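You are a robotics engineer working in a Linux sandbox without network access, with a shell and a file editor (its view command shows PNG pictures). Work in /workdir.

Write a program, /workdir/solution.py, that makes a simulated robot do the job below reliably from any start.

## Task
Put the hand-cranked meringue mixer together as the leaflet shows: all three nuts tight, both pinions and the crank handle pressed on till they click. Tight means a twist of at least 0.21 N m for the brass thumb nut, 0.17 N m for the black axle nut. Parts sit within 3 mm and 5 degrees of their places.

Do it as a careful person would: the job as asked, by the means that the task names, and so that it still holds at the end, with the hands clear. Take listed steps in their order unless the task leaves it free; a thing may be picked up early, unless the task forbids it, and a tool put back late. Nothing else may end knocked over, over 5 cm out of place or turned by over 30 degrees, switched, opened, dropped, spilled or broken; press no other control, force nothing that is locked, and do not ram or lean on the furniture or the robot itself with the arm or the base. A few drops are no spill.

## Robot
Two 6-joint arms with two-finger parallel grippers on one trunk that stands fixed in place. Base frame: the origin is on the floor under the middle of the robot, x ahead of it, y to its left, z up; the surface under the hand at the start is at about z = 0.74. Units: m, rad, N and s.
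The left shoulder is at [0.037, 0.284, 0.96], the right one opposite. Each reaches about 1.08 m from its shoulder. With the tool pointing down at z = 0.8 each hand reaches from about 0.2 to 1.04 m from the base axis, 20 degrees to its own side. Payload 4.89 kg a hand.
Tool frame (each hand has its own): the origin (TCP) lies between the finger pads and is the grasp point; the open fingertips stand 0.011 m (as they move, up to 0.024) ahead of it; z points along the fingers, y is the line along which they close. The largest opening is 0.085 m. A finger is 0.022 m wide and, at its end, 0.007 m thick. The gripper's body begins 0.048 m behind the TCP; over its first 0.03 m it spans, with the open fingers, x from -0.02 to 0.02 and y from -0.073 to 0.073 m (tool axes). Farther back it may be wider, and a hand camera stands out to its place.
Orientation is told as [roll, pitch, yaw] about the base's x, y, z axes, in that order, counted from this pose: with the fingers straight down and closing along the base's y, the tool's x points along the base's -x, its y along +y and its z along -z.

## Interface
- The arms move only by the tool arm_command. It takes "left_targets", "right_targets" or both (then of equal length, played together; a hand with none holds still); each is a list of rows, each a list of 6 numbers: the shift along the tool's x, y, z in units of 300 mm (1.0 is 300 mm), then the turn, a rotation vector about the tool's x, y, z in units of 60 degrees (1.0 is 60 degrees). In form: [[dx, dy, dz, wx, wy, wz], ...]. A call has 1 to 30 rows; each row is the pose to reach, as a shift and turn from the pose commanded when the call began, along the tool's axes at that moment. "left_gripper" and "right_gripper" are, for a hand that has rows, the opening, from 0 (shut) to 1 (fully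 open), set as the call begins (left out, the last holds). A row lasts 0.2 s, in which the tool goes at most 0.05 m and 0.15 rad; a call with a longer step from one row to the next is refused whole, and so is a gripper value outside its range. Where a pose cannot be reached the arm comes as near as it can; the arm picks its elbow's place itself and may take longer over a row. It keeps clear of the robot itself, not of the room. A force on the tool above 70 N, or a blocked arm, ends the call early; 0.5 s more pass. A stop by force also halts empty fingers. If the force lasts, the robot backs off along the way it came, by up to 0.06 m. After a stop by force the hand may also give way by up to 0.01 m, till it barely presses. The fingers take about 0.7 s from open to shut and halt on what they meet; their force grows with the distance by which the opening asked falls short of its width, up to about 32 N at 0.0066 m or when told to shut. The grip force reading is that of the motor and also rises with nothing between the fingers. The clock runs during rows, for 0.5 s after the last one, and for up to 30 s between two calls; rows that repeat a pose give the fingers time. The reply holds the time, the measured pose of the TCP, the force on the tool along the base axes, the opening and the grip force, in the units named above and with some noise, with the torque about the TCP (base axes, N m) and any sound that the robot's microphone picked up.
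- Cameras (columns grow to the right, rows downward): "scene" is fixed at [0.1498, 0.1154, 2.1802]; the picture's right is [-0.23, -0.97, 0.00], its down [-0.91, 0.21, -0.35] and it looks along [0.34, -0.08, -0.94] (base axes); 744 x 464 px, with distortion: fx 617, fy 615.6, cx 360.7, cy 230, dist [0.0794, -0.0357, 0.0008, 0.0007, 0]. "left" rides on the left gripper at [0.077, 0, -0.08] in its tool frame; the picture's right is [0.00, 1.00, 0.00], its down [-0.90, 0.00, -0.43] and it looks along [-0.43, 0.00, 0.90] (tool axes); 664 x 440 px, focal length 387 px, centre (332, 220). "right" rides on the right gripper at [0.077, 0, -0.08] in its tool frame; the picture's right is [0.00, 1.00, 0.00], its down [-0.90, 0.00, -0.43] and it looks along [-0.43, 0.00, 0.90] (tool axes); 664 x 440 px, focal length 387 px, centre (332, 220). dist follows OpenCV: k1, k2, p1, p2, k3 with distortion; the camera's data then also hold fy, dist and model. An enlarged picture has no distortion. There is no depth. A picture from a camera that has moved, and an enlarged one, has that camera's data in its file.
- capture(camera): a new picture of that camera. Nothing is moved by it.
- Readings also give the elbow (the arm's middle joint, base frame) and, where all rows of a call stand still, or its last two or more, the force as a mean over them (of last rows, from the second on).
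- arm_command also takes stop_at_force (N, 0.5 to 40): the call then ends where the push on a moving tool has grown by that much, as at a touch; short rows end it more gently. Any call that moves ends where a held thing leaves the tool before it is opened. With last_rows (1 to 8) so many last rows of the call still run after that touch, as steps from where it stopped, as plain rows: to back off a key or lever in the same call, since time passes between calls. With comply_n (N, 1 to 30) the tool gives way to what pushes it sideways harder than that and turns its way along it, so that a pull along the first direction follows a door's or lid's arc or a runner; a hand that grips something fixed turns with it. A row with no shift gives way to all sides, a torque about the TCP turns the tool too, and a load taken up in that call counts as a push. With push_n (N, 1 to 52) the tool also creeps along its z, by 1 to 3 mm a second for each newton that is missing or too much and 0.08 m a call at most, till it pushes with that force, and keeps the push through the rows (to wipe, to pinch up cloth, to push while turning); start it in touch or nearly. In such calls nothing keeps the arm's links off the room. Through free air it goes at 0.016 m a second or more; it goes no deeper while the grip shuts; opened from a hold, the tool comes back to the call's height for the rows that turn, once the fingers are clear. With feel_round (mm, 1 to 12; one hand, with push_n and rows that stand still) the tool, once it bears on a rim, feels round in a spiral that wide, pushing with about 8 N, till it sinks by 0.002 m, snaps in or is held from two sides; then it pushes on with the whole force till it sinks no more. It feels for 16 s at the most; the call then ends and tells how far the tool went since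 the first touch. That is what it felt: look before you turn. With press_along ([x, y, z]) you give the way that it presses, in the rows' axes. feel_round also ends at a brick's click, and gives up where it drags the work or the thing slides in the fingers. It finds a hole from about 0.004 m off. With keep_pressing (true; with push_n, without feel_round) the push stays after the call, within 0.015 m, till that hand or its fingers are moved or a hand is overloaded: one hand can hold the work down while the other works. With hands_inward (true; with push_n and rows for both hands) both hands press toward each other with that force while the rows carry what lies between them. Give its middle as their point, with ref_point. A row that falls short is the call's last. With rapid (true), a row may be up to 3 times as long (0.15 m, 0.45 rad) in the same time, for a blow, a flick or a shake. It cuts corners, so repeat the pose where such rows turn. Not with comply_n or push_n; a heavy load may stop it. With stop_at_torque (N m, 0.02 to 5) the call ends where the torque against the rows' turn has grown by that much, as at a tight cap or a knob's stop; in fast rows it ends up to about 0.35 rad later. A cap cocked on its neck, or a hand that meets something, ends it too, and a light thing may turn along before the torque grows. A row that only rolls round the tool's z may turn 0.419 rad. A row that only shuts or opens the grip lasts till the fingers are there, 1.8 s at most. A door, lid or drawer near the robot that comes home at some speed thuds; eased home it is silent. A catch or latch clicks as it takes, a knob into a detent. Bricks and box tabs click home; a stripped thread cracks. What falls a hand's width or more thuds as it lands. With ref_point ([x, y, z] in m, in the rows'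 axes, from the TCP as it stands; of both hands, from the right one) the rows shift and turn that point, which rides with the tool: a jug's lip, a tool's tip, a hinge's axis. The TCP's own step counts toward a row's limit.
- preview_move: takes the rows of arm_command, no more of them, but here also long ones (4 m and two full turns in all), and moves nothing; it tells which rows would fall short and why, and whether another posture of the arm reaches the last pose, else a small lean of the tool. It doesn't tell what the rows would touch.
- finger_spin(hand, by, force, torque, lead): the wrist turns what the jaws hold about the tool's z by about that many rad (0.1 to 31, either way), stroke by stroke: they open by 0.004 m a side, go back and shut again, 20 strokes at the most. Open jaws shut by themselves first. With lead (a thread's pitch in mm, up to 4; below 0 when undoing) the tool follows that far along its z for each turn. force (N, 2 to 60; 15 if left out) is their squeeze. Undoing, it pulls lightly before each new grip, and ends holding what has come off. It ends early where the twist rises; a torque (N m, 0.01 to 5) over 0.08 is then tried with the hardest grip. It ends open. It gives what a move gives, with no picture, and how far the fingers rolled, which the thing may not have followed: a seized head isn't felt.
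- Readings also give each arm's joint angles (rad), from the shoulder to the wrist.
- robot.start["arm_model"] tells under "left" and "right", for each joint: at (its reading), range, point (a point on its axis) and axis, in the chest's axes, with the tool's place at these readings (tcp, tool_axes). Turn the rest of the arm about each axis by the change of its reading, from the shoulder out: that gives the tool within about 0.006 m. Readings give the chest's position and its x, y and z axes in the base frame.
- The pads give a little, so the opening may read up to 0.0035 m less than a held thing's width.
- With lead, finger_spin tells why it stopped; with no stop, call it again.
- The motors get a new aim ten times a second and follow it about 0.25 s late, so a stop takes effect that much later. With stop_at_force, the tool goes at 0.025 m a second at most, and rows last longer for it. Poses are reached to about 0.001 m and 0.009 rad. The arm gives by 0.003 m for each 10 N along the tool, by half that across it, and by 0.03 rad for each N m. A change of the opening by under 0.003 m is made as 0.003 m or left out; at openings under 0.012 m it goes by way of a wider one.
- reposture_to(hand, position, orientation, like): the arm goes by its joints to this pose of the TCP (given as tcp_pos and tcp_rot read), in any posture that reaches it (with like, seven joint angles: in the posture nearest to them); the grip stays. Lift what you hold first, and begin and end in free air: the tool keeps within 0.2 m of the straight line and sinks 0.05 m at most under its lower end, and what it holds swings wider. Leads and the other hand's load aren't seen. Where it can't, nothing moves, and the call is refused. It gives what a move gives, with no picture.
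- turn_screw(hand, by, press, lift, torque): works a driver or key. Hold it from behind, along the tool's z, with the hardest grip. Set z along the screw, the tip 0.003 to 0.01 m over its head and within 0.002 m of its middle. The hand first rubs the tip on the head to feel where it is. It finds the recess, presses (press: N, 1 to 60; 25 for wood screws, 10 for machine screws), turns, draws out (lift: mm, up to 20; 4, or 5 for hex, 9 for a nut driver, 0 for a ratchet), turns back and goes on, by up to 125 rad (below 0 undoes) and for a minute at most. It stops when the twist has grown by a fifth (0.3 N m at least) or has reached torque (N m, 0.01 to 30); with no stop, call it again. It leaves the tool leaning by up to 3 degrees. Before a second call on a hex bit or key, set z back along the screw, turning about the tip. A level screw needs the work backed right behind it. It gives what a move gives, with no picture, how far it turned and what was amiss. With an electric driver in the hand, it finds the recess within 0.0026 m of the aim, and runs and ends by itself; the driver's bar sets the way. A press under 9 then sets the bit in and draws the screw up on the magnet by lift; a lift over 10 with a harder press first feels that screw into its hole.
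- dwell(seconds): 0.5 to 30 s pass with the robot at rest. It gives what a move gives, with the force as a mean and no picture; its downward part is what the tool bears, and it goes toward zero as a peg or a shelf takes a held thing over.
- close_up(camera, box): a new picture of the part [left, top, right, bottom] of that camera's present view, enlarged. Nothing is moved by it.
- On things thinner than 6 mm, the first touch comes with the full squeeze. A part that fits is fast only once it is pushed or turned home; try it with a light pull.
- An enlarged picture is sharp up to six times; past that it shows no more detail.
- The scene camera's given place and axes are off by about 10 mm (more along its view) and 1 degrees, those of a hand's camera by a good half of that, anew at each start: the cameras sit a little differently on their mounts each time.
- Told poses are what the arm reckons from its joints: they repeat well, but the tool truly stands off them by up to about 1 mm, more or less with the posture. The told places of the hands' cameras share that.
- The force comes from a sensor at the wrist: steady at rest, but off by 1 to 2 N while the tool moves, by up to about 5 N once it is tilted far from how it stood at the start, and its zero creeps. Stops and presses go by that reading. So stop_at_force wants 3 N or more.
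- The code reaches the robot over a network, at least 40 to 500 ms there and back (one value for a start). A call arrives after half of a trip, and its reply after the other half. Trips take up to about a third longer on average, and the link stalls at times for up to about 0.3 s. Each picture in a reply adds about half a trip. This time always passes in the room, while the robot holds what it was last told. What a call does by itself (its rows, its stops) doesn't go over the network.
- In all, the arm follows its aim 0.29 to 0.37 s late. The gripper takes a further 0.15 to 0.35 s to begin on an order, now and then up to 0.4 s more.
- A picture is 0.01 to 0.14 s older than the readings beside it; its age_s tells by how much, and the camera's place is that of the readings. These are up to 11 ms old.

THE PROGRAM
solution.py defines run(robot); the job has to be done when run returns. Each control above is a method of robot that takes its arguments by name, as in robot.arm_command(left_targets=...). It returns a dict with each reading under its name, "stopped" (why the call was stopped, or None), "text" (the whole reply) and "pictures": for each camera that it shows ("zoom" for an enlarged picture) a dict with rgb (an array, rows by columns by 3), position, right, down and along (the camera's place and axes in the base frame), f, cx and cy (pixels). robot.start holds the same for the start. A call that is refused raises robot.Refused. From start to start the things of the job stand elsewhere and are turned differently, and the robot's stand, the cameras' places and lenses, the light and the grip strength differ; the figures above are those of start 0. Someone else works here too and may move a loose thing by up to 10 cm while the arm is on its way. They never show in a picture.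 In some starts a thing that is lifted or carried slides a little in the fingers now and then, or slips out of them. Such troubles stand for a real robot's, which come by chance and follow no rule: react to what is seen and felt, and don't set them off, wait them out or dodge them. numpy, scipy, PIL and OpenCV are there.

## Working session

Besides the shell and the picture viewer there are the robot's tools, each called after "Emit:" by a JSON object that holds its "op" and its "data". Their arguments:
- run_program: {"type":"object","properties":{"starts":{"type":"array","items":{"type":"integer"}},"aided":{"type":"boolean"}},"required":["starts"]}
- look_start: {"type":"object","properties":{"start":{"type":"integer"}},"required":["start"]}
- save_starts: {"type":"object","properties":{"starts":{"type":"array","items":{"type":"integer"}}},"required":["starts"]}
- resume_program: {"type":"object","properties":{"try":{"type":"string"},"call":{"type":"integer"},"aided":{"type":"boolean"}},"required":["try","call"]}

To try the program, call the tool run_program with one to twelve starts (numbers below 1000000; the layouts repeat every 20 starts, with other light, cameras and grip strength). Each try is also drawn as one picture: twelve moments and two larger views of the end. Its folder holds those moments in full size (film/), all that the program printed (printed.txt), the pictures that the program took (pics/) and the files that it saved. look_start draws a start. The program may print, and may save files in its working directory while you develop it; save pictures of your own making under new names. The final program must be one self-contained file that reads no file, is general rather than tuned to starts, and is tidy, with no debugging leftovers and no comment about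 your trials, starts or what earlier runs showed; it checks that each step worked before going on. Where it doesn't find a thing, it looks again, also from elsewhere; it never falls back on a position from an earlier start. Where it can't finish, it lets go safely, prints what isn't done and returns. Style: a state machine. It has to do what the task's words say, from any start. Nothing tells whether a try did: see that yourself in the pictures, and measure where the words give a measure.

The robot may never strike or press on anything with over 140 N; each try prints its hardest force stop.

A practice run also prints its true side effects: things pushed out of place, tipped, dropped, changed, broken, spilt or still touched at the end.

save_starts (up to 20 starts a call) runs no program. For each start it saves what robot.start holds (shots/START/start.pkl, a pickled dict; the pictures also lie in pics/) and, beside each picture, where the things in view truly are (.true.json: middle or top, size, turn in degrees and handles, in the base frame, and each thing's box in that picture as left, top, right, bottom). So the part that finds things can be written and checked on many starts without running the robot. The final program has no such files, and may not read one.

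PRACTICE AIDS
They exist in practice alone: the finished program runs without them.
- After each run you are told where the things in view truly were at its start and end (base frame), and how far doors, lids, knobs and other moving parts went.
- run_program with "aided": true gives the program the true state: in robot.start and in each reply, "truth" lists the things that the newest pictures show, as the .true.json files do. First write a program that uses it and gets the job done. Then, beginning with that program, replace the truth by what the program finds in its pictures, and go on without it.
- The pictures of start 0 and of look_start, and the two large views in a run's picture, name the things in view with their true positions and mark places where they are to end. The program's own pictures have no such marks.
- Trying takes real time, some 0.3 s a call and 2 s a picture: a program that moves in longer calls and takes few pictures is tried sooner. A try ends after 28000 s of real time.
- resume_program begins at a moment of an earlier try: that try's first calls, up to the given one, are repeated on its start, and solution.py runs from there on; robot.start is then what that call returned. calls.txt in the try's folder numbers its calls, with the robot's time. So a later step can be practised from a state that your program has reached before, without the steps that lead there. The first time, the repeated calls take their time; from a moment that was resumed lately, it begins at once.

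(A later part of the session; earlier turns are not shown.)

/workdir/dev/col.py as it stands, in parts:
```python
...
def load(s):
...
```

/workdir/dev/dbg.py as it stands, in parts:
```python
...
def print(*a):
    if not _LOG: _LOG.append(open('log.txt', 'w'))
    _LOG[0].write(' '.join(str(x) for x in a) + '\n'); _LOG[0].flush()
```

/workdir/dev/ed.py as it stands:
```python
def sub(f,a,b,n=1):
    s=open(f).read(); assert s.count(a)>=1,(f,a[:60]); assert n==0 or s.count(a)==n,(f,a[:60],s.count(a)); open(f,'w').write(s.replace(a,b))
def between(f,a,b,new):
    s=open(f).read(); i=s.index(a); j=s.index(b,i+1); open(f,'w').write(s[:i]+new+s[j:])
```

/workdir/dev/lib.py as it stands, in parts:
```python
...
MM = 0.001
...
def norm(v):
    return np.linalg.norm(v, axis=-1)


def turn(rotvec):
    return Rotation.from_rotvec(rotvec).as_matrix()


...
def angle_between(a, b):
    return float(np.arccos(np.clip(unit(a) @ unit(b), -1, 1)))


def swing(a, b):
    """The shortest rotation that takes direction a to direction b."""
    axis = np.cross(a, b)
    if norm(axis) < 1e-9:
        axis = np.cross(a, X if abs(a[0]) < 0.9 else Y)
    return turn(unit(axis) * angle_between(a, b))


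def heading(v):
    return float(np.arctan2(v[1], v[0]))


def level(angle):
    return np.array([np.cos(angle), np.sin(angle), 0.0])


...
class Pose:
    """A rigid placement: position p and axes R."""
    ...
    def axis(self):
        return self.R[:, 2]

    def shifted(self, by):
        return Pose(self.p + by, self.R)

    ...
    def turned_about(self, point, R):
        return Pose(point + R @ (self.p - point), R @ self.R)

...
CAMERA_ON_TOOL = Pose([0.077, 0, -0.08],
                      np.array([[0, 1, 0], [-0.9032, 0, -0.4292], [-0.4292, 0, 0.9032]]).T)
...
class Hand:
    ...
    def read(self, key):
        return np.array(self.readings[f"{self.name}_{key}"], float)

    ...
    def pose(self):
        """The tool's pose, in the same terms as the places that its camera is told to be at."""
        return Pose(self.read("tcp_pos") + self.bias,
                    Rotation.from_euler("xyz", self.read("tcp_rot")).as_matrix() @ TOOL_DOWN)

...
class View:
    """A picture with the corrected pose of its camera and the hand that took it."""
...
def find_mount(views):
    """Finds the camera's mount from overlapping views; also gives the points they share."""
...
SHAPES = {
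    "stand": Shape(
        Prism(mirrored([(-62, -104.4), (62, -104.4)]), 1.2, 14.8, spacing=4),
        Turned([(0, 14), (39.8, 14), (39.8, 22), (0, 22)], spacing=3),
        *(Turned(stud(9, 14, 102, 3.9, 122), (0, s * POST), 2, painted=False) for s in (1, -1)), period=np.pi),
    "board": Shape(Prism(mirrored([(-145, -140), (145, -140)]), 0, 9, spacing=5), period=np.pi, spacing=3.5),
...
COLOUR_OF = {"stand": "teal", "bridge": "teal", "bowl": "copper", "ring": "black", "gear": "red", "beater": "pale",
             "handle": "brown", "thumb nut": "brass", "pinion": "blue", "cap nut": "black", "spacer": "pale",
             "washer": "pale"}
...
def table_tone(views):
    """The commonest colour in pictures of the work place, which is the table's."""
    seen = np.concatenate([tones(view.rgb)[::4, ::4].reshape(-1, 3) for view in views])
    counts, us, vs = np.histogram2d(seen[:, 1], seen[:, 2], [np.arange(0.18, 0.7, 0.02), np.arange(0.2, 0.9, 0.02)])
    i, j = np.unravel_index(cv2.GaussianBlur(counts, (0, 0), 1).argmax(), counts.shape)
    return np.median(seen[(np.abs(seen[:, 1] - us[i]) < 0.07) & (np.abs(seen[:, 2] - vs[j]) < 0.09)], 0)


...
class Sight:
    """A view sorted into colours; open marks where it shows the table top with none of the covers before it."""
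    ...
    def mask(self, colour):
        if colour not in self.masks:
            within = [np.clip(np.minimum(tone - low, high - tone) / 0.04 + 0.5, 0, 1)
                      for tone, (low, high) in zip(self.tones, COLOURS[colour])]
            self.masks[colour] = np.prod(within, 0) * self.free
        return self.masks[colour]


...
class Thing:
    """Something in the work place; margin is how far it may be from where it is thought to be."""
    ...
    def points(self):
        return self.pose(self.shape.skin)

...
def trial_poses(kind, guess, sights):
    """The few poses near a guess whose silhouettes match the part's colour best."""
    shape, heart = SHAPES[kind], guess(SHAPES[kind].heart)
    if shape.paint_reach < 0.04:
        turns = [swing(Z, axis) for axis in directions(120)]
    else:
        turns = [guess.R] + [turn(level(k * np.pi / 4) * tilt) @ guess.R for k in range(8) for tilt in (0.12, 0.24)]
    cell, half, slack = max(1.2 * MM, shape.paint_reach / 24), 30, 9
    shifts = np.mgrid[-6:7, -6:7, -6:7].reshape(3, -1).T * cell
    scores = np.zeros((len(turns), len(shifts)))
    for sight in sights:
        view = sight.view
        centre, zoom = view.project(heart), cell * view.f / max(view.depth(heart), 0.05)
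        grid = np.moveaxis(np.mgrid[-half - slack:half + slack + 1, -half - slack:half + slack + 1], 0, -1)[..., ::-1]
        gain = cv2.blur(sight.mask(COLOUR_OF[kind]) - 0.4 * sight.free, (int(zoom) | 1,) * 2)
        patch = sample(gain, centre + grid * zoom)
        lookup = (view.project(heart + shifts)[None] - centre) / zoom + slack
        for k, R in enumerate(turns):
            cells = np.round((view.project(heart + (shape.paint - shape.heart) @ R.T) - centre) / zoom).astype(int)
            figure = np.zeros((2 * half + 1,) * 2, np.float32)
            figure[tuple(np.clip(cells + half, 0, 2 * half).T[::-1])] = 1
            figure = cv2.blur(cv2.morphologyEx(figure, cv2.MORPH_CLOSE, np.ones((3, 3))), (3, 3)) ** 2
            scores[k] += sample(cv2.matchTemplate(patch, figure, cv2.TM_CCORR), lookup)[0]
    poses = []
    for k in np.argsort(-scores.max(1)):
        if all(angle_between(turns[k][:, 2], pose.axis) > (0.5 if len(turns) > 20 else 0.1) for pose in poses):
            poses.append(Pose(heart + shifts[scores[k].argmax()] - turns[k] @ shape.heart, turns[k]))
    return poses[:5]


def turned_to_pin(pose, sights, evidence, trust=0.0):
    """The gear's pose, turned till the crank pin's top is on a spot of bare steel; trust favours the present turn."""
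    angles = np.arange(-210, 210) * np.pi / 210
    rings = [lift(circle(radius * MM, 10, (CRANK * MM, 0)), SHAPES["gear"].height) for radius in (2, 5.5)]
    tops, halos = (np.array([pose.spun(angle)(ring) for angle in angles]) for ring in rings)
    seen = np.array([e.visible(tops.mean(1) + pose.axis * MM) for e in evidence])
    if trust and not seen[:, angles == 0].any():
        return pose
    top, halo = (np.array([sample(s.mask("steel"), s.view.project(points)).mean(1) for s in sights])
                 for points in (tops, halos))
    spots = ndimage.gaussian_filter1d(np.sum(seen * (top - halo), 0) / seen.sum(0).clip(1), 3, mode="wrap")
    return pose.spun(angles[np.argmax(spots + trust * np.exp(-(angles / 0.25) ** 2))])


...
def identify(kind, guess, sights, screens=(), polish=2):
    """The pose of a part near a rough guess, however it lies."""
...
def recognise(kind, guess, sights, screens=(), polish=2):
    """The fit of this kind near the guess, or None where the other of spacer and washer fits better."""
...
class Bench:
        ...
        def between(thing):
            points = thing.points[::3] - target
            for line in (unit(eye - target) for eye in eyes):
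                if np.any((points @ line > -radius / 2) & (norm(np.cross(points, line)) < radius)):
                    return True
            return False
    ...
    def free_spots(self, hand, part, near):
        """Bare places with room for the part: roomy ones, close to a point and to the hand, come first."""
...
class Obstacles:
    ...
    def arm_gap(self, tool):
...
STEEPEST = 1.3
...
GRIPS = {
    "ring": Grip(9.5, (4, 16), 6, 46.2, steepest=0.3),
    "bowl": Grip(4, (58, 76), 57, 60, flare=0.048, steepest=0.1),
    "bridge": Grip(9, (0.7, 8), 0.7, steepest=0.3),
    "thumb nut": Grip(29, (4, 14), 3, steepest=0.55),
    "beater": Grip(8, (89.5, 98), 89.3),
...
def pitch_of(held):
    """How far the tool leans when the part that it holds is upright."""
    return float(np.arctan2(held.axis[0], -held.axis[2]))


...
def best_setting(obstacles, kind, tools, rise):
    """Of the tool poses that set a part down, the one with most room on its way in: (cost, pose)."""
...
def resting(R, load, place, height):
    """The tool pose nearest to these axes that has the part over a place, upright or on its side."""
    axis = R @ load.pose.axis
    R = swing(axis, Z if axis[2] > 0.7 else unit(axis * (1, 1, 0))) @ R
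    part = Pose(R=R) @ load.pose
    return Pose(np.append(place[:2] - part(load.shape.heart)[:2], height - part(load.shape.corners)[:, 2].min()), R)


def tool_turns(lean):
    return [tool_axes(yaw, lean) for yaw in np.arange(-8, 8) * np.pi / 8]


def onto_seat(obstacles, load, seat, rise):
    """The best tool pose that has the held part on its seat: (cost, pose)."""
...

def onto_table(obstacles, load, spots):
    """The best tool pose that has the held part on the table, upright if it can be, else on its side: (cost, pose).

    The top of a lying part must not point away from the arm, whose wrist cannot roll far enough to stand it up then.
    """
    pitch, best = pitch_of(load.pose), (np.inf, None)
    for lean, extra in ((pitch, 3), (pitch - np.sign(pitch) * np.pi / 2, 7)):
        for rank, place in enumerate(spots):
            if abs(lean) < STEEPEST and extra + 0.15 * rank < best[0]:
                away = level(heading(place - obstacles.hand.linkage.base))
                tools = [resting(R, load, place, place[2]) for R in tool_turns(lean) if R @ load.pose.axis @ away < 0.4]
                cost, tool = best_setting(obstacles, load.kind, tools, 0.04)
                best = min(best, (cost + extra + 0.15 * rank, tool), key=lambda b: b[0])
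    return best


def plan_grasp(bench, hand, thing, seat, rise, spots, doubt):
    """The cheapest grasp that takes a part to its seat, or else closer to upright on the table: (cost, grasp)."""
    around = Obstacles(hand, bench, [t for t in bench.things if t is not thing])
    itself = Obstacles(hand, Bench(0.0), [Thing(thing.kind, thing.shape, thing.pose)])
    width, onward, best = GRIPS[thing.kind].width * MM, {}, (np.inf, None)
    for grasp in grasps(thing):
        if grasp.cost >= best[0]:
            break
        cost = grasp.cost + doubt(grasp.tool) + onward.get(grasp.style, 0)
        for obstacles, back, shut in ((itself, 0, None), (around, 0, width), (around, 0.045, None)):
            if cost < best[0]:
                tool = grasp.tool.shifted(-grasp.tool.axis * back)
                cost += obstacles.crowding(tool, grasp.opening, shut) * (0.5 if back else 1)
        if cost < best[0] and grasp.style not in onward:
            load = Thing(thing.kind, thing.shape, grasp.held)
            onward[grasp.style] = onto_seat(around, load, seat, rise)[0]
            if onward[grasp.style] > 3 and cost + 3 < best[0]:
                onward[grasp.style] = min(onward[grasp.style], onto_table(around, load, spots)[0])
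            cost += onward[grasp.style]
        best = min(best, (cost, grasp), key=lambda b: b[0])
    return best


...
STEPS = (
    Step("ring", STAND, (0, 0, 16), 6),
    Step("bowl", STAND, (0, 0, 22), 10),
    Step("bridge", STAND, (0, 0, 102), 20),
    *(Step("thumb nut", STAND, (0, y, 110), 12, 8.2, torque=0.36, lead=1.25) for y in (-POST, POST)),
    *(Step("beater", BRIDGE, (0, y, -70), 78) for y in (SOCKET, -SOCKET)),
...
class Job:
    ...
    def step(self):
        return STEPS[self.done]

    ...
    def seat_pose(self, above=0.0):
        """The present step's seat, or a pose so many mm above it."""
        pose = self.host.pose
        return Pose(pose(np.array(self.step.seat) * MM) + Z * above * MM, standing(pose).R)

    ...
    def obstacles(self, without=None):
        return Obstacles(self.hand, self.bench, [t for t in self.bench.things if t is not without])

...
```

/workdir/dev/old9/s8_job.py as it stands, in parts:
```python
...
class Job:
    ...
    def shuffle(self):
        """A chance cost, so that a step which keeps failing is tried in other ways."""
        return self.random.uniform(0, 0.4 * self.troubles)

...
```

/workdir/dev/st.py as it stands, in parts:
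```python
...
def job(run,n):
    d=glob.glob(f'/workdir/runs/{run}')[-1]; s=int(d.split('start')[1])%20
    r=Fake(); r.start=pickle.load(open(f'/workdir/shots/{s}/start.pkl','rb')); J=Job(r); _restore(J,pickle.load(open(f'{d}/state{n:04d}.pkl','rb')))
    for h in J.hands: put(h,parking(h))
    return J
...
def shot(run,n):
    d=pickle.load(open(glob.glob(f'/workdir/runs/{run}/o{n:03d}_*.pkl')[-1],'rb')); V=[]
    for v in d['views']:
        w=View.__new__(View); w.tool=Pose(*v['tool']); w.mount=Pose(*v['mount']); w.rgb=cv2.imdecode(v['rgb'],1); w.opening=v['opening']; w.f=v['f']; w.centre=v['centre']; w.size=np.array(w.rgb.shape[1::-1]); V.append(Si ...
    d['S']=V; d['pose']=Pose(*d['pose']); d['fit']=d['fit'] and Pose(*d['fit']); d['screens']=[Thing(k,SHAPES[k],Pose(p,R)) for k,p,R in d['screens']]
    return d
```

View /workdir/v/a.png

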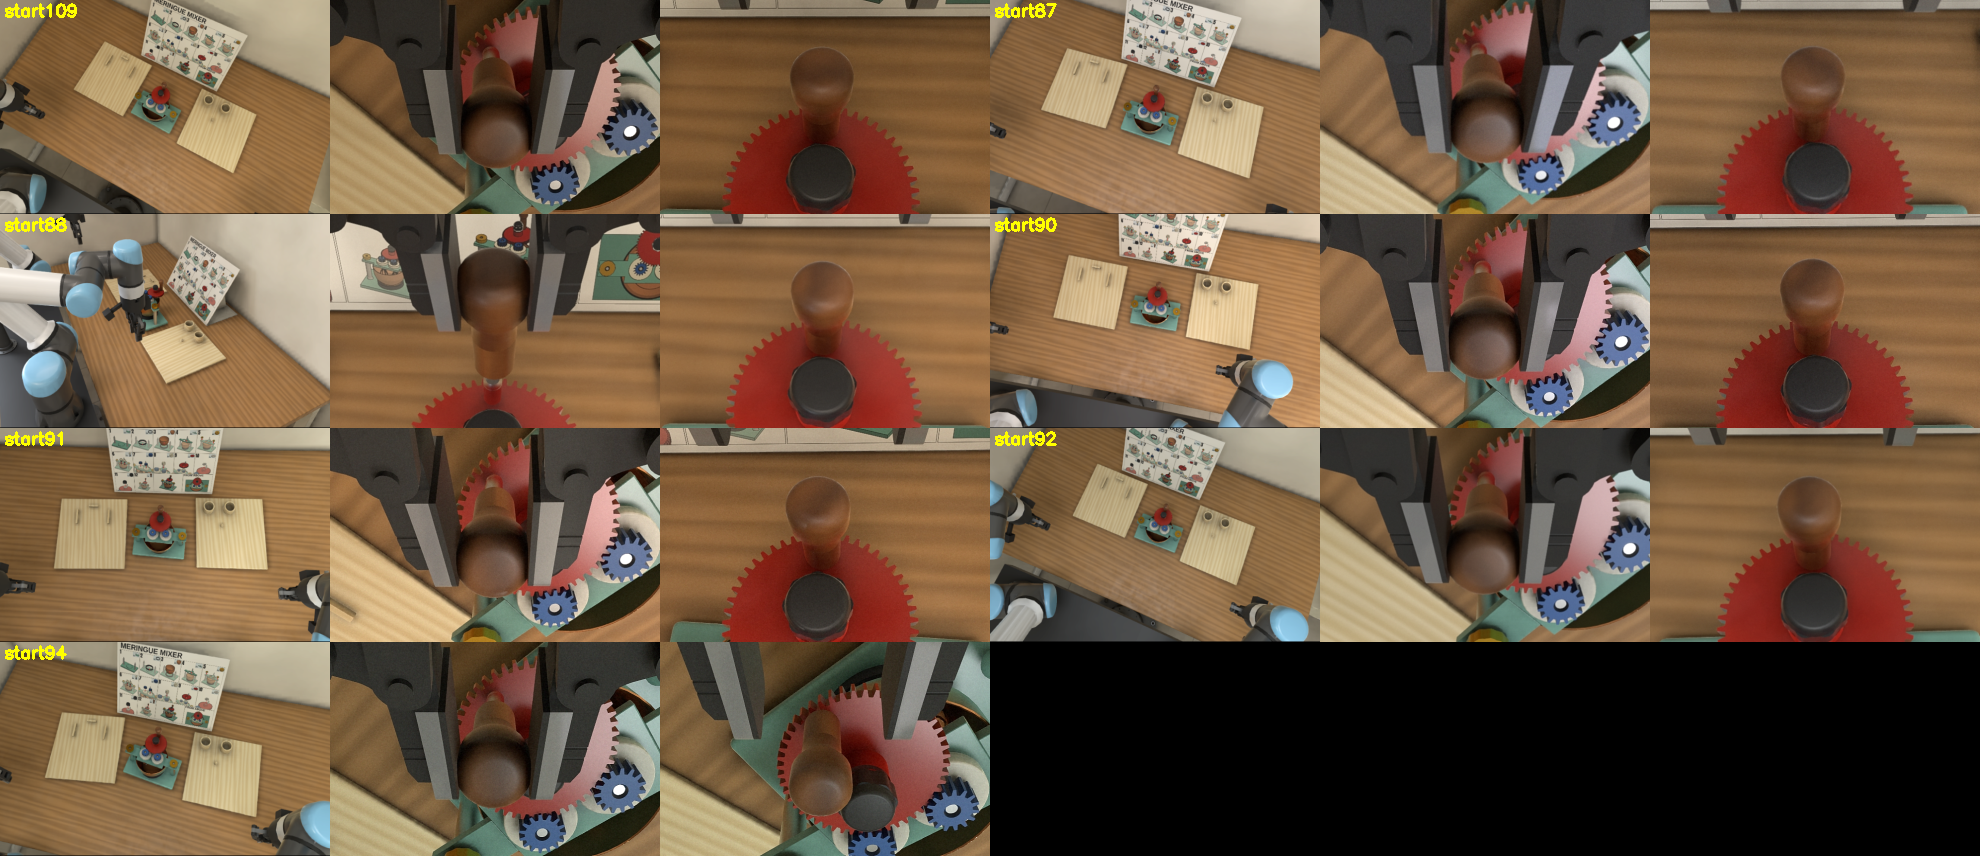

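```bash
cd /workdir && cat > dev/a.py <<'EOF'
import glob,cv2,json,numpy as np
d='/workdir/runs/028_start90'
z=sorted(glob.glob(d+'/pics/*.png'),key=lambda p:int(p.split('/')[-1].split('_')[0]))
print(len(z),z[-1]); print(open(z[-1][:-3]+'json').read()[:500])
z=z[-90:]
ims=[]
for p in z:
    j=json.load(open(p[:-3]+'json')); i=cv2.resize(np.clip(cv2.imread(p)[::-1,::-1]*1.35,0,255).astype(np.uint8),(190,126),interpolation=cv2.INTER_AREA)
    cv2.putText(i,p.split('/')[-1].split('_')[0]+' '+' '.join(f'{v:.2f}' for v in j['position']),(2,12),0,.4,(0,255,255),1); ims.append(i)
cv2.imwrite('/workdir/v/a.png',np.vstack([np.hstack(ims[k:k+10]) for k in range(0,90,10)]))
EOF
python3 dev/a.py
```

```text
272 /workdir/runs/028_start90/pics/910_zoom.png
{"position": [0.5556, -0.1198, 1.0773], "right": [0.0026, 1.0, 0.0036], "down": [0.9026, -0.0039, 0.4306], "along": [0.4306, 0.0021, -0.9026], "f": 1084.0, "cx": 334.8, "cy": 238.2, "age_s": 0.027}
```

View /workdir/v/a.png

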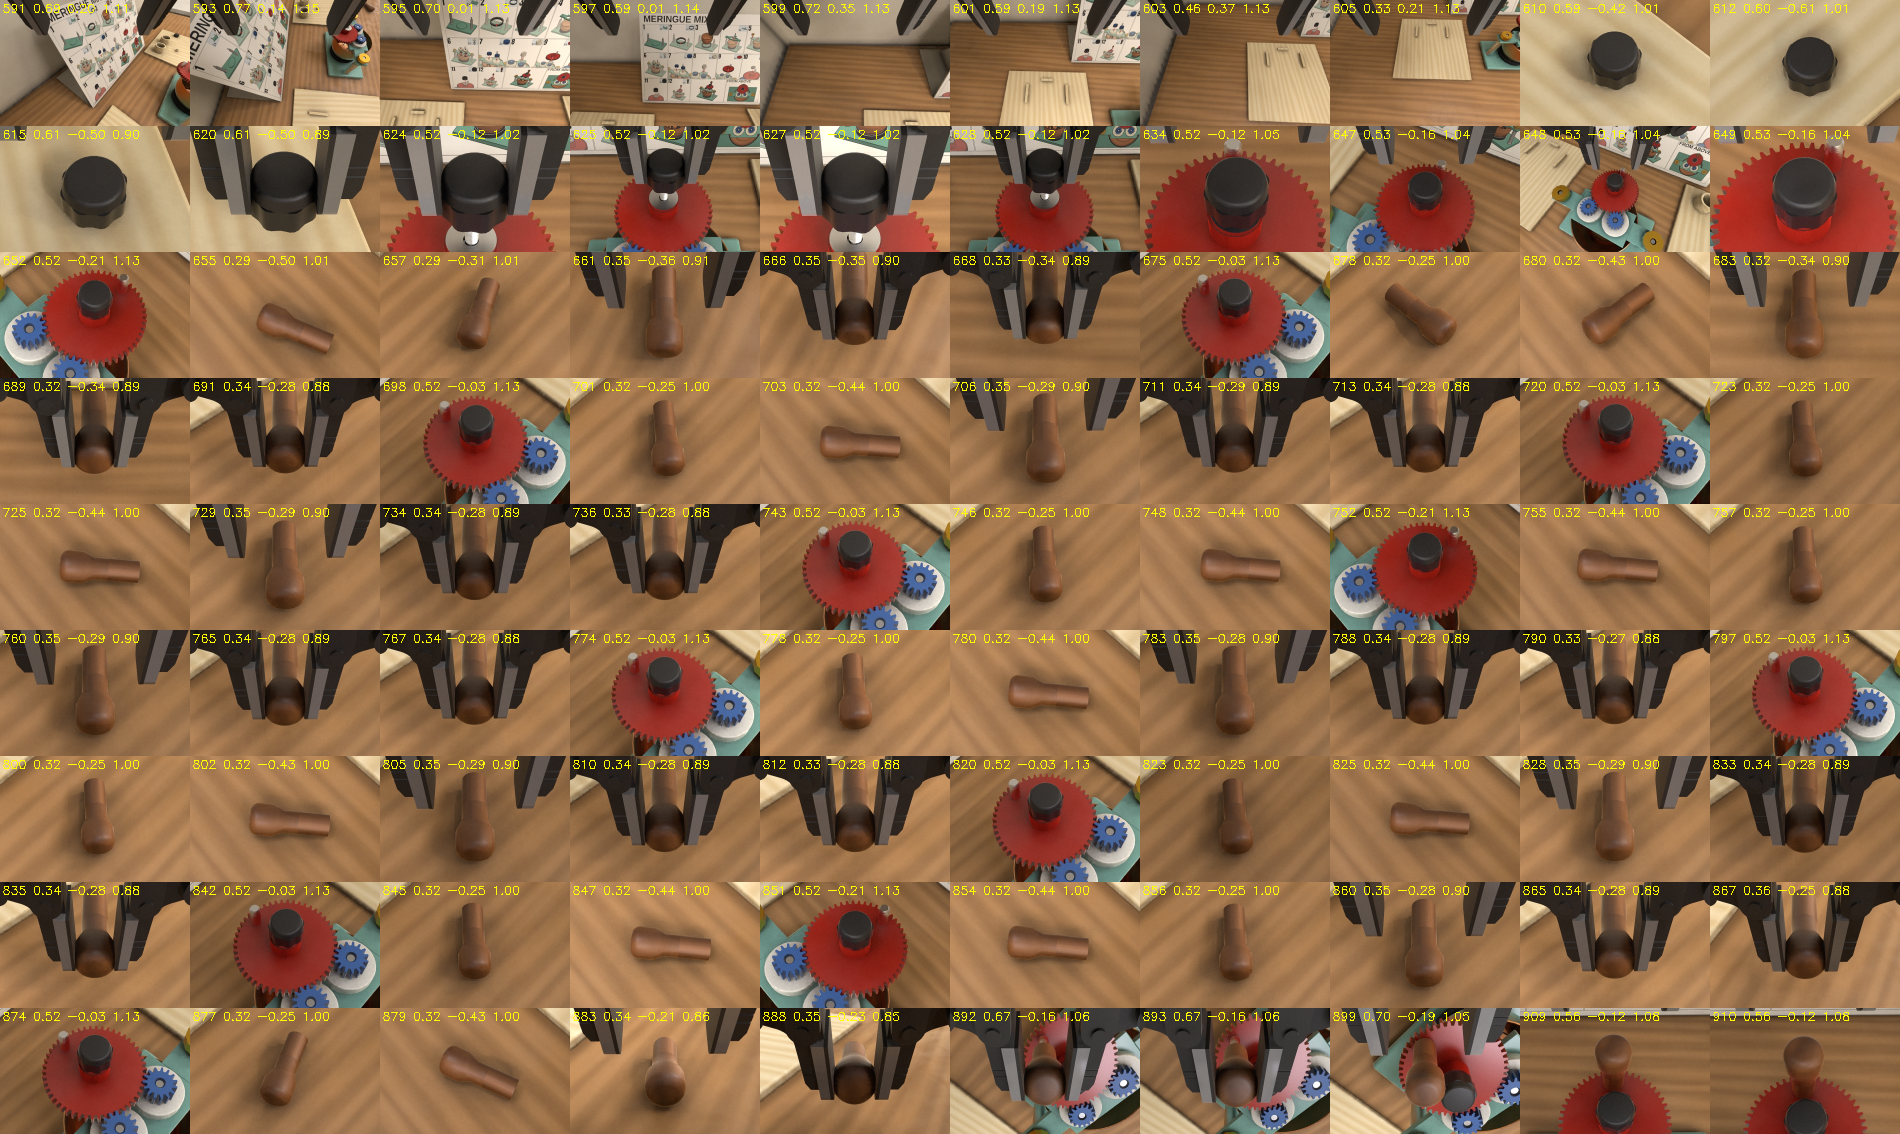

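```bash
cd /workdir && grep -n "handle (13)\|grasp" runs/019_start70/log.txt | tail -16 | cut -c1-150; ls runs/019_start70/state* | tail -4; cat > dev/a.py <<'EOF'
import glob,cv2,json,numpy as np
d='/workdir/runs/028_start87'
z=sorted(glob.glob(d+'/pics/*.png'),key=lambda p:int(p.split('/')[-1].split('_')[0]))
z=[p for p in z if 'zoom' in p][14:94]
ims=[]
for p in z:
    j=json.load(open(p[:-3]+'json')); i=cv2.resize(np.clip(cv2.imread(p)[::-1,::-1]*1.35,0,255).astype(np.uint8),(190,126),interpolation=cv2.INTER_AREA)
    cv2.putText(i,p.split('/')[-1].split('_')[0]+' '+' '.join(f'{v:.2f}' for v in j['position']),(2,12),0,.4,(0,255,255),1); ims.append(i)
cv2.imwrite('/workdir/v/a.png',np.vstack([np.hstack(ims[k:k+10]) for k in range(0,80,10)]))
EOF
python3 dev/a.py
```

```text
233:    grasp right pitch=0 lean=0 yaw=105 h=[16.0, 6.0] o=0.038 cpu=4
248:    grasp right pitch=0 lean=0 yaw=0 h=[5.7, 6.5] o=0.036000000000000004 cpu=2
263:    grasp right pitch=0 lean=0 yaw=-15 h=[8.2, 4.0] o=0.039 cpu=5
286:[1760s #590] FIND handle (13) right
288:    grasp right pitch=72 lean=19 yaw=-64 h=[51.5, 3.0] o=0.0305 cpu=11
289:[1771s #595] PICK handle (13) right
293:[1797s #604] CARRY handle (13) right
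294:[1797s #604] SET_DOWN handle (13) right
297:[1810s #610] FIND handle (13) right
299:    grasp right pitch=0 lean=0 yaw=-0 h=[45.5, 8.5] o=0.0365 cpu=1
300:[1820s #615] PICK handle (13) right
304:[1837s #623] CARRY handle (13) right
307:[1848s #628] SEAT handle (13) right
309:[1858s #633] CHECK handle (13) right
311:[1858s #634] PRESS handle (13) right
317:[1876s #645] ADVANCE handle (13) right
runs/019_start70/state0530.pkl
runs/019_start70/state0553.pkl
runs/019_start70/state0590.pkl
runs/019_start70/state0610.pkl
```

View /workdir/v/a.png

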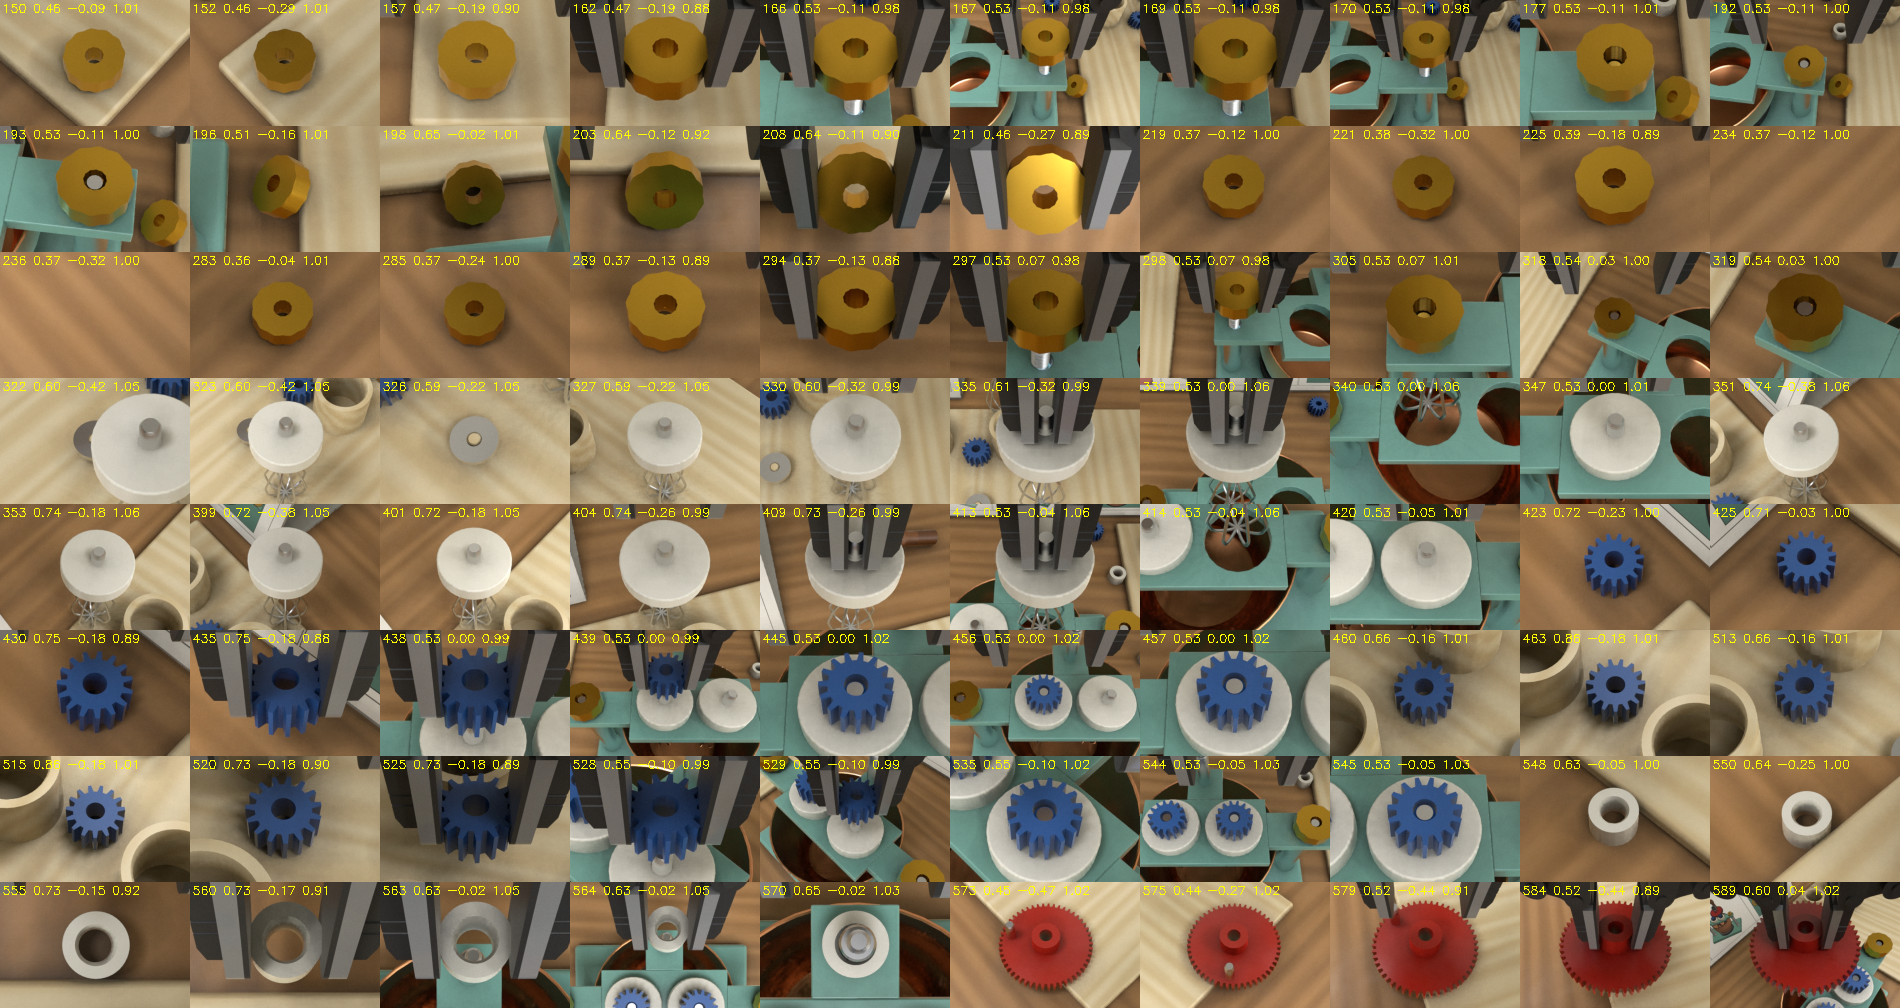

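```bash
cd /workdir/dev && cat > x_pics.py <<'EOF'
from st import *
import json
def view(d,n,mount=CAMERA_ON_TOOL,opening=.085):
    p=glob.glob(f'/workdir/runs/{d}/pics/{n:03d}_*.png')[0]; j=json.load(open(p[:-3]+'json')); j['rgb']=cv2.imread(p)[...,::-1].copy()
    j.setdefault('f',None)
    return View(j,CAMERA_ON_TOOL,mount,opening)
def calib(d,side):
    ps=sorted(glob.glob(f'/workdir/runs/{d}/pics/*_{side}.png'),key=lambda p:int(p.split('/')[-1].split('_')[0]))
    ns=[int(p.split('/')[-1].split('_')[0]) for p in ps]; ns=[n for n in ns if 0<n<48]
    V=[view(d,n) for n in ns]; mount,pts=find_mount(V)
    for v in V: v.mount=mount
    return mount,table_tone(V[-4:]),V
EOF
cat > a.py <<'EOF'
from x_pics import *
d='028_start87'
mount,tone,V=calib(d,'right'); print(len(V),mount.p,tone)
ims=[]
for kind,ns,heart in (('beater',(351,353),(.809,-.281,.749+.078)),('beater',(399,401),(.809,-.281,.749+.078)),('pinion',(460,463),(.753,-.258,.7555)),('pinion',(513,515),(.753,-.258,.7555))):
    S=[Sight(view(d,n,mount),tone) for n in ns]; sh=SHAPES[kind]
    for tilt in (0,.5,1.5):
        R=turn(X*tilt); f=recognise(kind,Pose(np.array(heart)-R@sh.heart,R),S)
        print(kind,ns,tilt,round(f.support,2),round(f.colour,2),f.count,f.sound,f.pose(sh.heart).round(4),np.degrees(angle_between(f.pose.axis,Z)).round())
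    for s in S:
        im=np.dstack([s.mask(COLOUR_OF[kind])*255]*3).astype(np.uint8)
        ims.append(np.vstack([cv2.resize(i[::-1,::-1],(240,160)) for i in (s.view.rgb[...,::-1],im)]))
cv2.imwrite('/workdir/v/a.png',np.hstack(ims))
EOF
python3 a.py
```

```text
7 [ 0.0737  0.0048 -0.0725] [4.2164 0.2796 0.4094]
beater (351, 353) 0 0.82 0.95 408 True [ 0.8095 -0.2805  0.826 ] 0.0
beater (351, 353) 0.5 0.66 0.94 409 True [ 0.8096 -0.2805  0.8346] 179.0
beater (351, 353) 1.5 0.66 0.94 409 True [ 0.8096 -0.2805  0.8346] 179.0
beater (399, 401) 0 0.8 0.95 407 True [ 0.8095 -0.2806  0.8261] 0.0
beater (399, 401) 0.5 0.45 0.93 405 False [ 0.811  -0.2805  0.8272] 24.0
beater (399, 401) 1.5 0.45 0.93 405 False [ 0.811  -0.2805  0.8272] 24.0
pinion (460, 463) 0 0.65 0.68 554 True [ 0.7534 -0.2571  0.7555] 0.0
pinion (460, 463) 0.5 0.45 0.62 567 False [ 0.7527 -0.2576  0.7588] 38.0
pinion (460, 463) 1.5 0.45 0.62 567 False [ 0.7527 -0.2576  0.7588] 38.0
pinion (513, 515) 0 0.78 0.7 553 True [ 0.7533 -0.2575  0.7548] 0.0
pinion (513, 515) 0.5 0.44 0.61 573 False [ 0.7531 -0.2576  0.7592] 38.0
pinion (513, 515) 1.5 0.44 0.61 573 False [ 0.7531 -0.2576  0.7592] 38.0
```

```bash
cd /workdir/dev && cat > b.py <<'EOF'
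from st import *
import sys
def chain(J,pose,limit=7,verbose=True):
    part=[t for t in J.bench.loose if t.kind==J.step.kind][0]; part.pose=pose; part.margin=.0008; J.part=part; out=[]
    for k in range(limit):
        plans=[]
        for h in J.hands[::-1] if part.heart[1]<0 else J.hands:
            spots=J.bench.free_spots(h,part,part.heart)
            cost,g=plan_grasp(J.bench,h,part,J.seat_pose(J.step.rest+1.5),J.step.entry*MM,spots,lambda t:0)
            plans.append((cost+1.5*len(plans),h,g))
            if cost<3: break
        cost,h,g=min(plans,key=lambda p:p[0])
        if cost==np.inf: out.append('RAKE'); break
        J.hand=h; load=Thing(part.kind,part.shape,g.held); ob=J.obstacles(part)
        out.append(f'({part.heart[0]:.2f},{part.heart[1]:.2f}) c={cost:.1f} p={np.degrees(g.style[0]):.0f}')
        if onto_seat(ob,load,J.seat_pose(J.step.rest+1.5),J.step.entry*MM)[0]<np.inf: out.append('SEAT'); break
        tool=onto_table(ob,load,J.bench.free_spots(h,part,part.heart))[1]
        if tool is None: out.append('NOROOM'); break
        part.pose=tool@g.held
    return out
if __name__=='__main__':
    J=job('019_start70',590); part=[t for t in J.bench.loose if t.kind=='handle'][0]; sh=part.shape
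    for x,y in ((.375,-.413),(.41,-.35),(.38,-.2)):
      for a in (-169,180,150,-120,0):
        R=turn(Z*np.radians(a))@turn(Y*np.pi/2); t=time.time()
        print(a,chain(J,Pose(np.array([x,y,J.bench.table+.0112])-R@sh.heart,R),4),round(time.time()-t),flush=True)
EOF
timeout 560 python3 b.py
```

```text
-169 ['(0.38,-0.41) c=10.6 p=99', '(0.42,-0.36) c=10.1 p=90', '(0.42,-0.36) c=10.1 p=90', '(0.42,-0.36) c=10.1 p=90'] 45
180 ['(0.38,-0.41) c=10.5 p=99', '(0.42,-0.36) c=10.1 p=90', '(0.42,-0.36) c=10.1 p=90', '(0.42,-0.36) c=10.1 p=90'] 44
150 ['(0.38,-0.41) c=10.6 p=99', '(0.42,-0.36) c=10.1 p=90', '(0.42,-0.36) c=10.1 p=90', '(0.42,-0.36) c=10.1 p=90'] 39
-120 ['(0.38,-0.41) c=11.4 p=108', '(0.42,-0.36) c=10.1 p=90', '(0.42,-0.36) c=10.1 p=90', '(0.42,-0.36) c=10.1 p=90'] 46
0 ['(0.38,-0.41) c=3.7 p=63', 'SEAT'] 6
-169 ['(0.41,-0.35) c=10.1 p=90', '(0.42,-0.36) c=10.1 p=90', '(0.42,-0.36) c=10.1 p=90', '(0.42,-0.36) c=10.1 p=90'] 45
180 ['(0.41,-0.35) c=10.1 p=90', '(0.42,-0.36) c=10.1 p=90', '(0.42,-0.36) c=10.1 p=90', '(0.42,-0.36) c=10.1 p=90'] 39
150 ['(0.41,-0.35) c=10.1 p=90', '(0.42,-0.36) c=10.1 p=90', '(0.42,-0.36) c=10.1 p=90', '(0.42,-0.36) c=10.1 p=90'] 46
-120 ['(0.41,-0.35) c=10.2 p=90', '(0.42,-0.36) c=10.1 p=90', '(0.42,-0.36) c=10.1 p=90', '(0.42,-0.36) c=10.1 p=90'] 53
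0 ['(0.41,-0.35) c=7.4 p=-63', '(0.52,-0.37) c=0.1 p=0', 'SEAT'] 13
-169 ['(0.38,-0.20) c=10.1 p=90', '(0.36,-0.20) c=10.1 p=90', '(0.36,-0.20) c=10.1 p=90', '(0.36,-0.20) c=10.1 p=90'] 77
180 ['(0.38,-0.20) c=10.1 p=90', '(0.36,-0.20) c=10.1 p=90', '(0.36,-0.20) c=10.1 p=90', '(0.36,-0.20) c=10.1 p=90'] 82
150 ['(0.38,-0.20) c=6.2 p=72', '(0.36,-0.20) c=0.1 p=0', 'SEAT'] 7
```

```bash
cd /workdir/dev && mkdir -p old10 && cp s[0-9]_*.py lib.py old10/ && cat > a.py <<'EOF'
from ed import *
sub('s6_find.py','''    """The few poses near a guess whose silhouettes match the part's colour best."""
''','''    """The few poses near a guess whose silhouettes match the part's colour best, and the best untilted one."""
''')
between('s6_find.py','''    poses = []
    for k in np.argsort(-scores.max(1)):''','''

def turned_to_pin''','''    distinct = []
    for k in np.argsort(-scores.max(1)):
        if all(angle_between(turns[k][:, 2], turns[j][:, 2]) > (0.5 if len(turns) > 20 else 0.1) for j in distinct):
            distinct.append(k)
    return [Pose(heart + shifts[scores[k].argmax()] - turns[k] @ shape.heart, turns[k]) for k in {0, *distinct[:5]}]
''')
between('s7_plan.py','def onto_table(','''

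def plan_grasp''','''def can_regrasp(obstacles, tool, load):
    """Whether a part that is set down so can be taken from over its top: the arm needs room to lean, and its wrist
    cannot roll round to a top that points away from it."""
    top, away = tool.R @ load.pose.axis, level(heading(tool.p - obstacles.hand.linkage.base))
    return top @ away < 0.4 and obstacles.arm_gap(tool.turned_about(tool.p, swing(tool.axis, -top - Z))) > 0


def onto_table(obstacles, load, spots):
    """The best tool pose that has the held part on the table, upright if it can be, else on its side: (cost, pose)."""
    pitch, best = pitch_of(load.pose), (np.inf, None)
    for lean, extra in ((pitch, 3), (pitch - np.sign(pitch) * np.pi / 2, 7)):
        for rank, place in enumerate(spots):
            if abs(lean) < STEEPEST and extra + 0.15 * rank < best[0]:
                tools = [resting(R, load, place, place[2]) for R in tool_turns(lean)]
                tools = [tool for tool in tools if can_regrasp(obstacles, tool, load)]
                cost, tool = best_setting(obstacles, load.kind, tools, 0.04)
                best = min(best, (cost + extra + 0.15 * rank, tool), key=lambda b: b[0])
    return best
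''')
EOF
python3 a.py && ./build.sh && cp ../final/solution_027.py ../solution.py && sed -n '/^def trial_poses/,/^def turned_to_pin/p' s6_find.py | tail -12 && cat col.py | head -20; timeout 500 python3 b.py
```

```text
            figure = np.zeros((2 * half + 1,) * 2, np.float32)
            figure[tuple(np.clip(cells + half, 0, 2 * half).T[::-1])] = 1
            figure = cv2.blur(cv2.morphologyEx(figure, cv2.MORPH_CLOSE, np.ones((3, 3))), (3, 3)) ** 2
            scores[k] += sample(cv2.matchTemplate(patch, figure, cv2.TM_CCORR), lookup)[0]
    distinct = []
    for k in np.argsort(-scores.max(1)):
        if all(angle_between(turns[k][:, 2], turns[j][:, 2]) > (0.5 if len(turns) > 20 else 0.1) for j in distinct):
            distinct.append(k)
    return [Pose(heart + shifts[scores[k].argmax()] - turns[k] @ shape.heart, turns[k]) for k in {0, *distinct[:5]}]


def turned_to_pin(pose, sights, evidence, trust=0.0):
import os,sys,glob,pickle; sys.path.insert(0,'/workdir/dev')
from lib import *
from mont import mont
np.set_printoptions(precision=4, suppress=True, linewidth=200)
KIND={'balloon beater':'beater','big gear':'gear','black axle nut':'cap nut','bowl ring':'ring','brass thumb nut':'thumb nut','bridge':'bridge','copper bowl':'bowl','crank handle':'handle','pinion':'pinion','spacer':'spacer','washer':'washer','beater stand':'stand'}
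def starts(): return sorted(int(p.split('start')[1].split('/')[0]) for p in glob.glob('/workdir/runs/*/col.pkl'))
def mk(d,mount):
    v=View.__new__(View); v.tool=Pose(*d['tool']); v.mount=mount; v.rgb=d['rgb']; v.opening=d['opening']; v.f=d['f']; v.centre=d['centre']; v.size=np.array(v.rgb.shape[1::-1]); return v
def load(s):
    d=pickle.load(open(glob.glob(f'/workdir/runs/*_start{s}/col.pkl')[-1],'rb'))
    d['mount']={h:Pose(*d['mount_'+h]) for h in ('left','right')}
    c=f'/tmp/mount{s}.pkl'
    if not os.path.exists(c):
        M={h:find_mount([View(v['pic'],CAMERA_ON_TOOL,CAMERA_ON_TOOL,v['opening']) for v in d['views'] if v['hand']==h]) for h in ('left','right')}
        pickle.dump({h:(m.p,m.R,P) for h,(m,P) in M.items()},open(c,'wb'))
    for h,(p,R,P) in pickle.load(open(c,'rb')).items(): d['mount'][h]=Pose(p,R); d['points_'+h]=P
    d['V']={h:[View(v['pic'],CAMERA_ON_TOOL,d['mount'][h],v['opening']) for v in d['views'] if v['hand']==h] for h in ('left','right')}
    for p in d['pairs']: p['V']=[mk(v,d['mount'][p['hand']]) for v in p['views']]; p['kind']=KIND[p['truth']['name']]
    return d
-169 ['(0.38,-0.41) c=10.7 p=99', '(0.42,-0.36) c=3.5 p=63', 'SEAT'] 15
180 ['(0.38,-0.41) c=10.7 p=99', '(0.42,-0.36) c=3.5 p=63', 'SEAT'] 13
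150 ['(0.38,-0.41) c=10.7 p=99', '(0.42,-0.36) c=3.5 p=63', 'SEAT'] 11
-120 ['(0.38,-0.41) c=11.5 p=108', '(0.42,-0.36) c=3.5 p=63', 'SEAT'] 17
0 ['(0.38,-0.41) c=3.7 p=63', 'SEAT'] 6
-169 ['(0.41,-0.35) c=10.2 p=90', '(0.42,-0.36) c=3.5 p=63', 'SEAT'] 15
180 ['(0.41,-0.35) c=10.2 p=90', '(0.42,-0.36) c=3.5 p=63', 'SEAT'] 11
150 ['(0.41,-0.35) c=10.3 p=90', '(0.42,-0.36) c=3.5 p=63', 'SEAT'] 15
-120 ['(0.41,-0.35) c=10.3 p=90', '(0.42,-0.36) c=3.5 p=63', 'SEAT'] 19
0 ['(0.41,-0.35) c=7.4 p=-63', '(0.52,-0.37) c=0.1 p=0', 'SEAT'] 12
-169 ['(0.38,-0.20) c=10.2 p=90', '(0.36,-0.20) c=3.5 p=63', 'SEAT'] 21
180 ['(0.38,-0.20) c=10.2 p=90', '(0.36,-0.20) c=3.5 p=63', 'SEAT'] 21
150 ['(0.38,-0.20) c=6.2 p=72', '(0.36,-0.20) c=0.1 p=0', 'SEAT'] 6
-120 ['(0.38,-0.20) c=10.3 p=90', '(0.36,-0.20) c=3.5 p=63', 'SEAT'] 33
0 ['(0.38,-0.20) c=7.8 p=-63', '(0.36,-0.20) c=0.1 p=0', 'SEAT'] 26
```

```bash
cd /workdir/dev && cat > x_tilt.py <<'EOF'
from st import *
import lib, collections
new=lib.trial_poses
src=open('old10/s6_find.py').read(); ns=dict(vars(lib)); exec(src[src.index('def trial_poses'):src.index('def turned_to_pin')],ns); old=ns['trial_poses']
rng=np.random.default_rng(0); files=sorted(glob.glob('/workdir/runs/02[34]_*/o*_find_*.pkl')); rng.shuffle(files)
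tot=collections.Counter(); t0=time.time()
for f in files:
    if time.time()-t0>1500: break
    run,n=f.split('/')[-2],int(f.split('/')[-1][1:4]); d=shot(run,n); k=d['kind']
    if d['fit'] is None or k in('bridge','bowl','ring'): continue
    sh=SHAPES[k]; ref=d['fit']
    def same(f): 
        c=f.pose.axis@ref.axis
        return norm(f.pose(sh.heart)-ref(sh.heart))<.002 and (abs(c) if GRIPS[k].reversible else c)>.985
    lib.trial_poses=old; base=lib.identify(k,d['pose'],d['S'],d['screens'])
    if not(base.sound and same(base)): continue
    bad=ref.turned_about(ref(sh.heart),turn(level(rng.uniform(0,7))*(rng.uniform(.4,2.5) if sh.paint_reach<.04 else .2))).shifted(rng.normal(0,.0015,3))
    row=[]
    for name,tp,g in (('new_rec',new,d['pose']),('old_bad',old,bad),('new_bad',new,bad)):
        lib.trial_poses=tp; r=lib.identify(k,g,d['S'],d['screens']); v='ok' if r.sound and same(r) else 'WRONG' if r.sound else 'miss'
        tot[name,v]+=1; row.append(v if v=='ok' else f'{v}({r.support:.2f},{np.degrees(angle_between(r.pose.axis,ref.axis)):.0f})')
    if row!=['ok']*3: print(run,n,k,'tilt',np.degrees(angle_between(ref.axis,Z)).round(),f's={base.support:.2f}',row,flush=True)
print(sorted(tot.items()))
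EOF
cat > x_chain.py <<'EOF'
from b import *
rng=np.random.default_rng(int(sys.argv[1])); t0=time.time()
states={}
for f in sorted(glob.glob('/workdir/runs/02[34]_*/state*.pkl')):
    states.setdefault(STEPS[pickle.load(open(f,'rb'))['done']].kind,[]).append(f)
while time.time()-t0<1500:
    kind=rng.choice(['handle','beater','cap nut','thumb nut','pinion','spacer']); f=rng.choice(states[kind]); run,n=f.split('/')[-2],int(f[-8:-4])
    J=job(run,n); parts=[t for t in J.bench.loose if t.kind==kind]
    if not parts: continue
    sh=SHAPES[kind]; B=J.bench
    others=np.concatenate([t.points[::5,:2] for t in B.things if t is not parts[0] and t.kind!='board'])
    while True:
        p=B.bare[rng.integers(len(B.bare))]
        if norm(others-p[:2]).min()>sh.reach+.02 and p[1]<.3: break
    tilt=np.pi if kind.endswith('nut') and rng.random()<.5 else np.pi/2; a=rng.uniform(-180,180)
    R=turn(Z*np.radians(a))@turn(Y*tilt); t=time.time()
    out=chain(J,Pose([*(p[:2]-(R@sh.middle)[:2]),p[2]-(sh.corners@R.T)[:,2].min()],R),6)
    print('ok ' if out[-1]=='SEAT' else 'BAD',run,n,kind,round(np.degrees(tilt)),round(a),out,round(time.time()-t),flush=True)
EOF
export OMP_NUM_THREADS=1 OPENBLAS_NUM_THREADS=1; (python3 x_tilt.py > /tmp/tilt.txt 2>&1 &  python3 x_chain.py 1 > /tmp/chain.txt 2>&1; wait)
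```

```text
Still running in the background as job /tmp/bash_jobs.1000/3e280c995dc0 (pid 13675).
```

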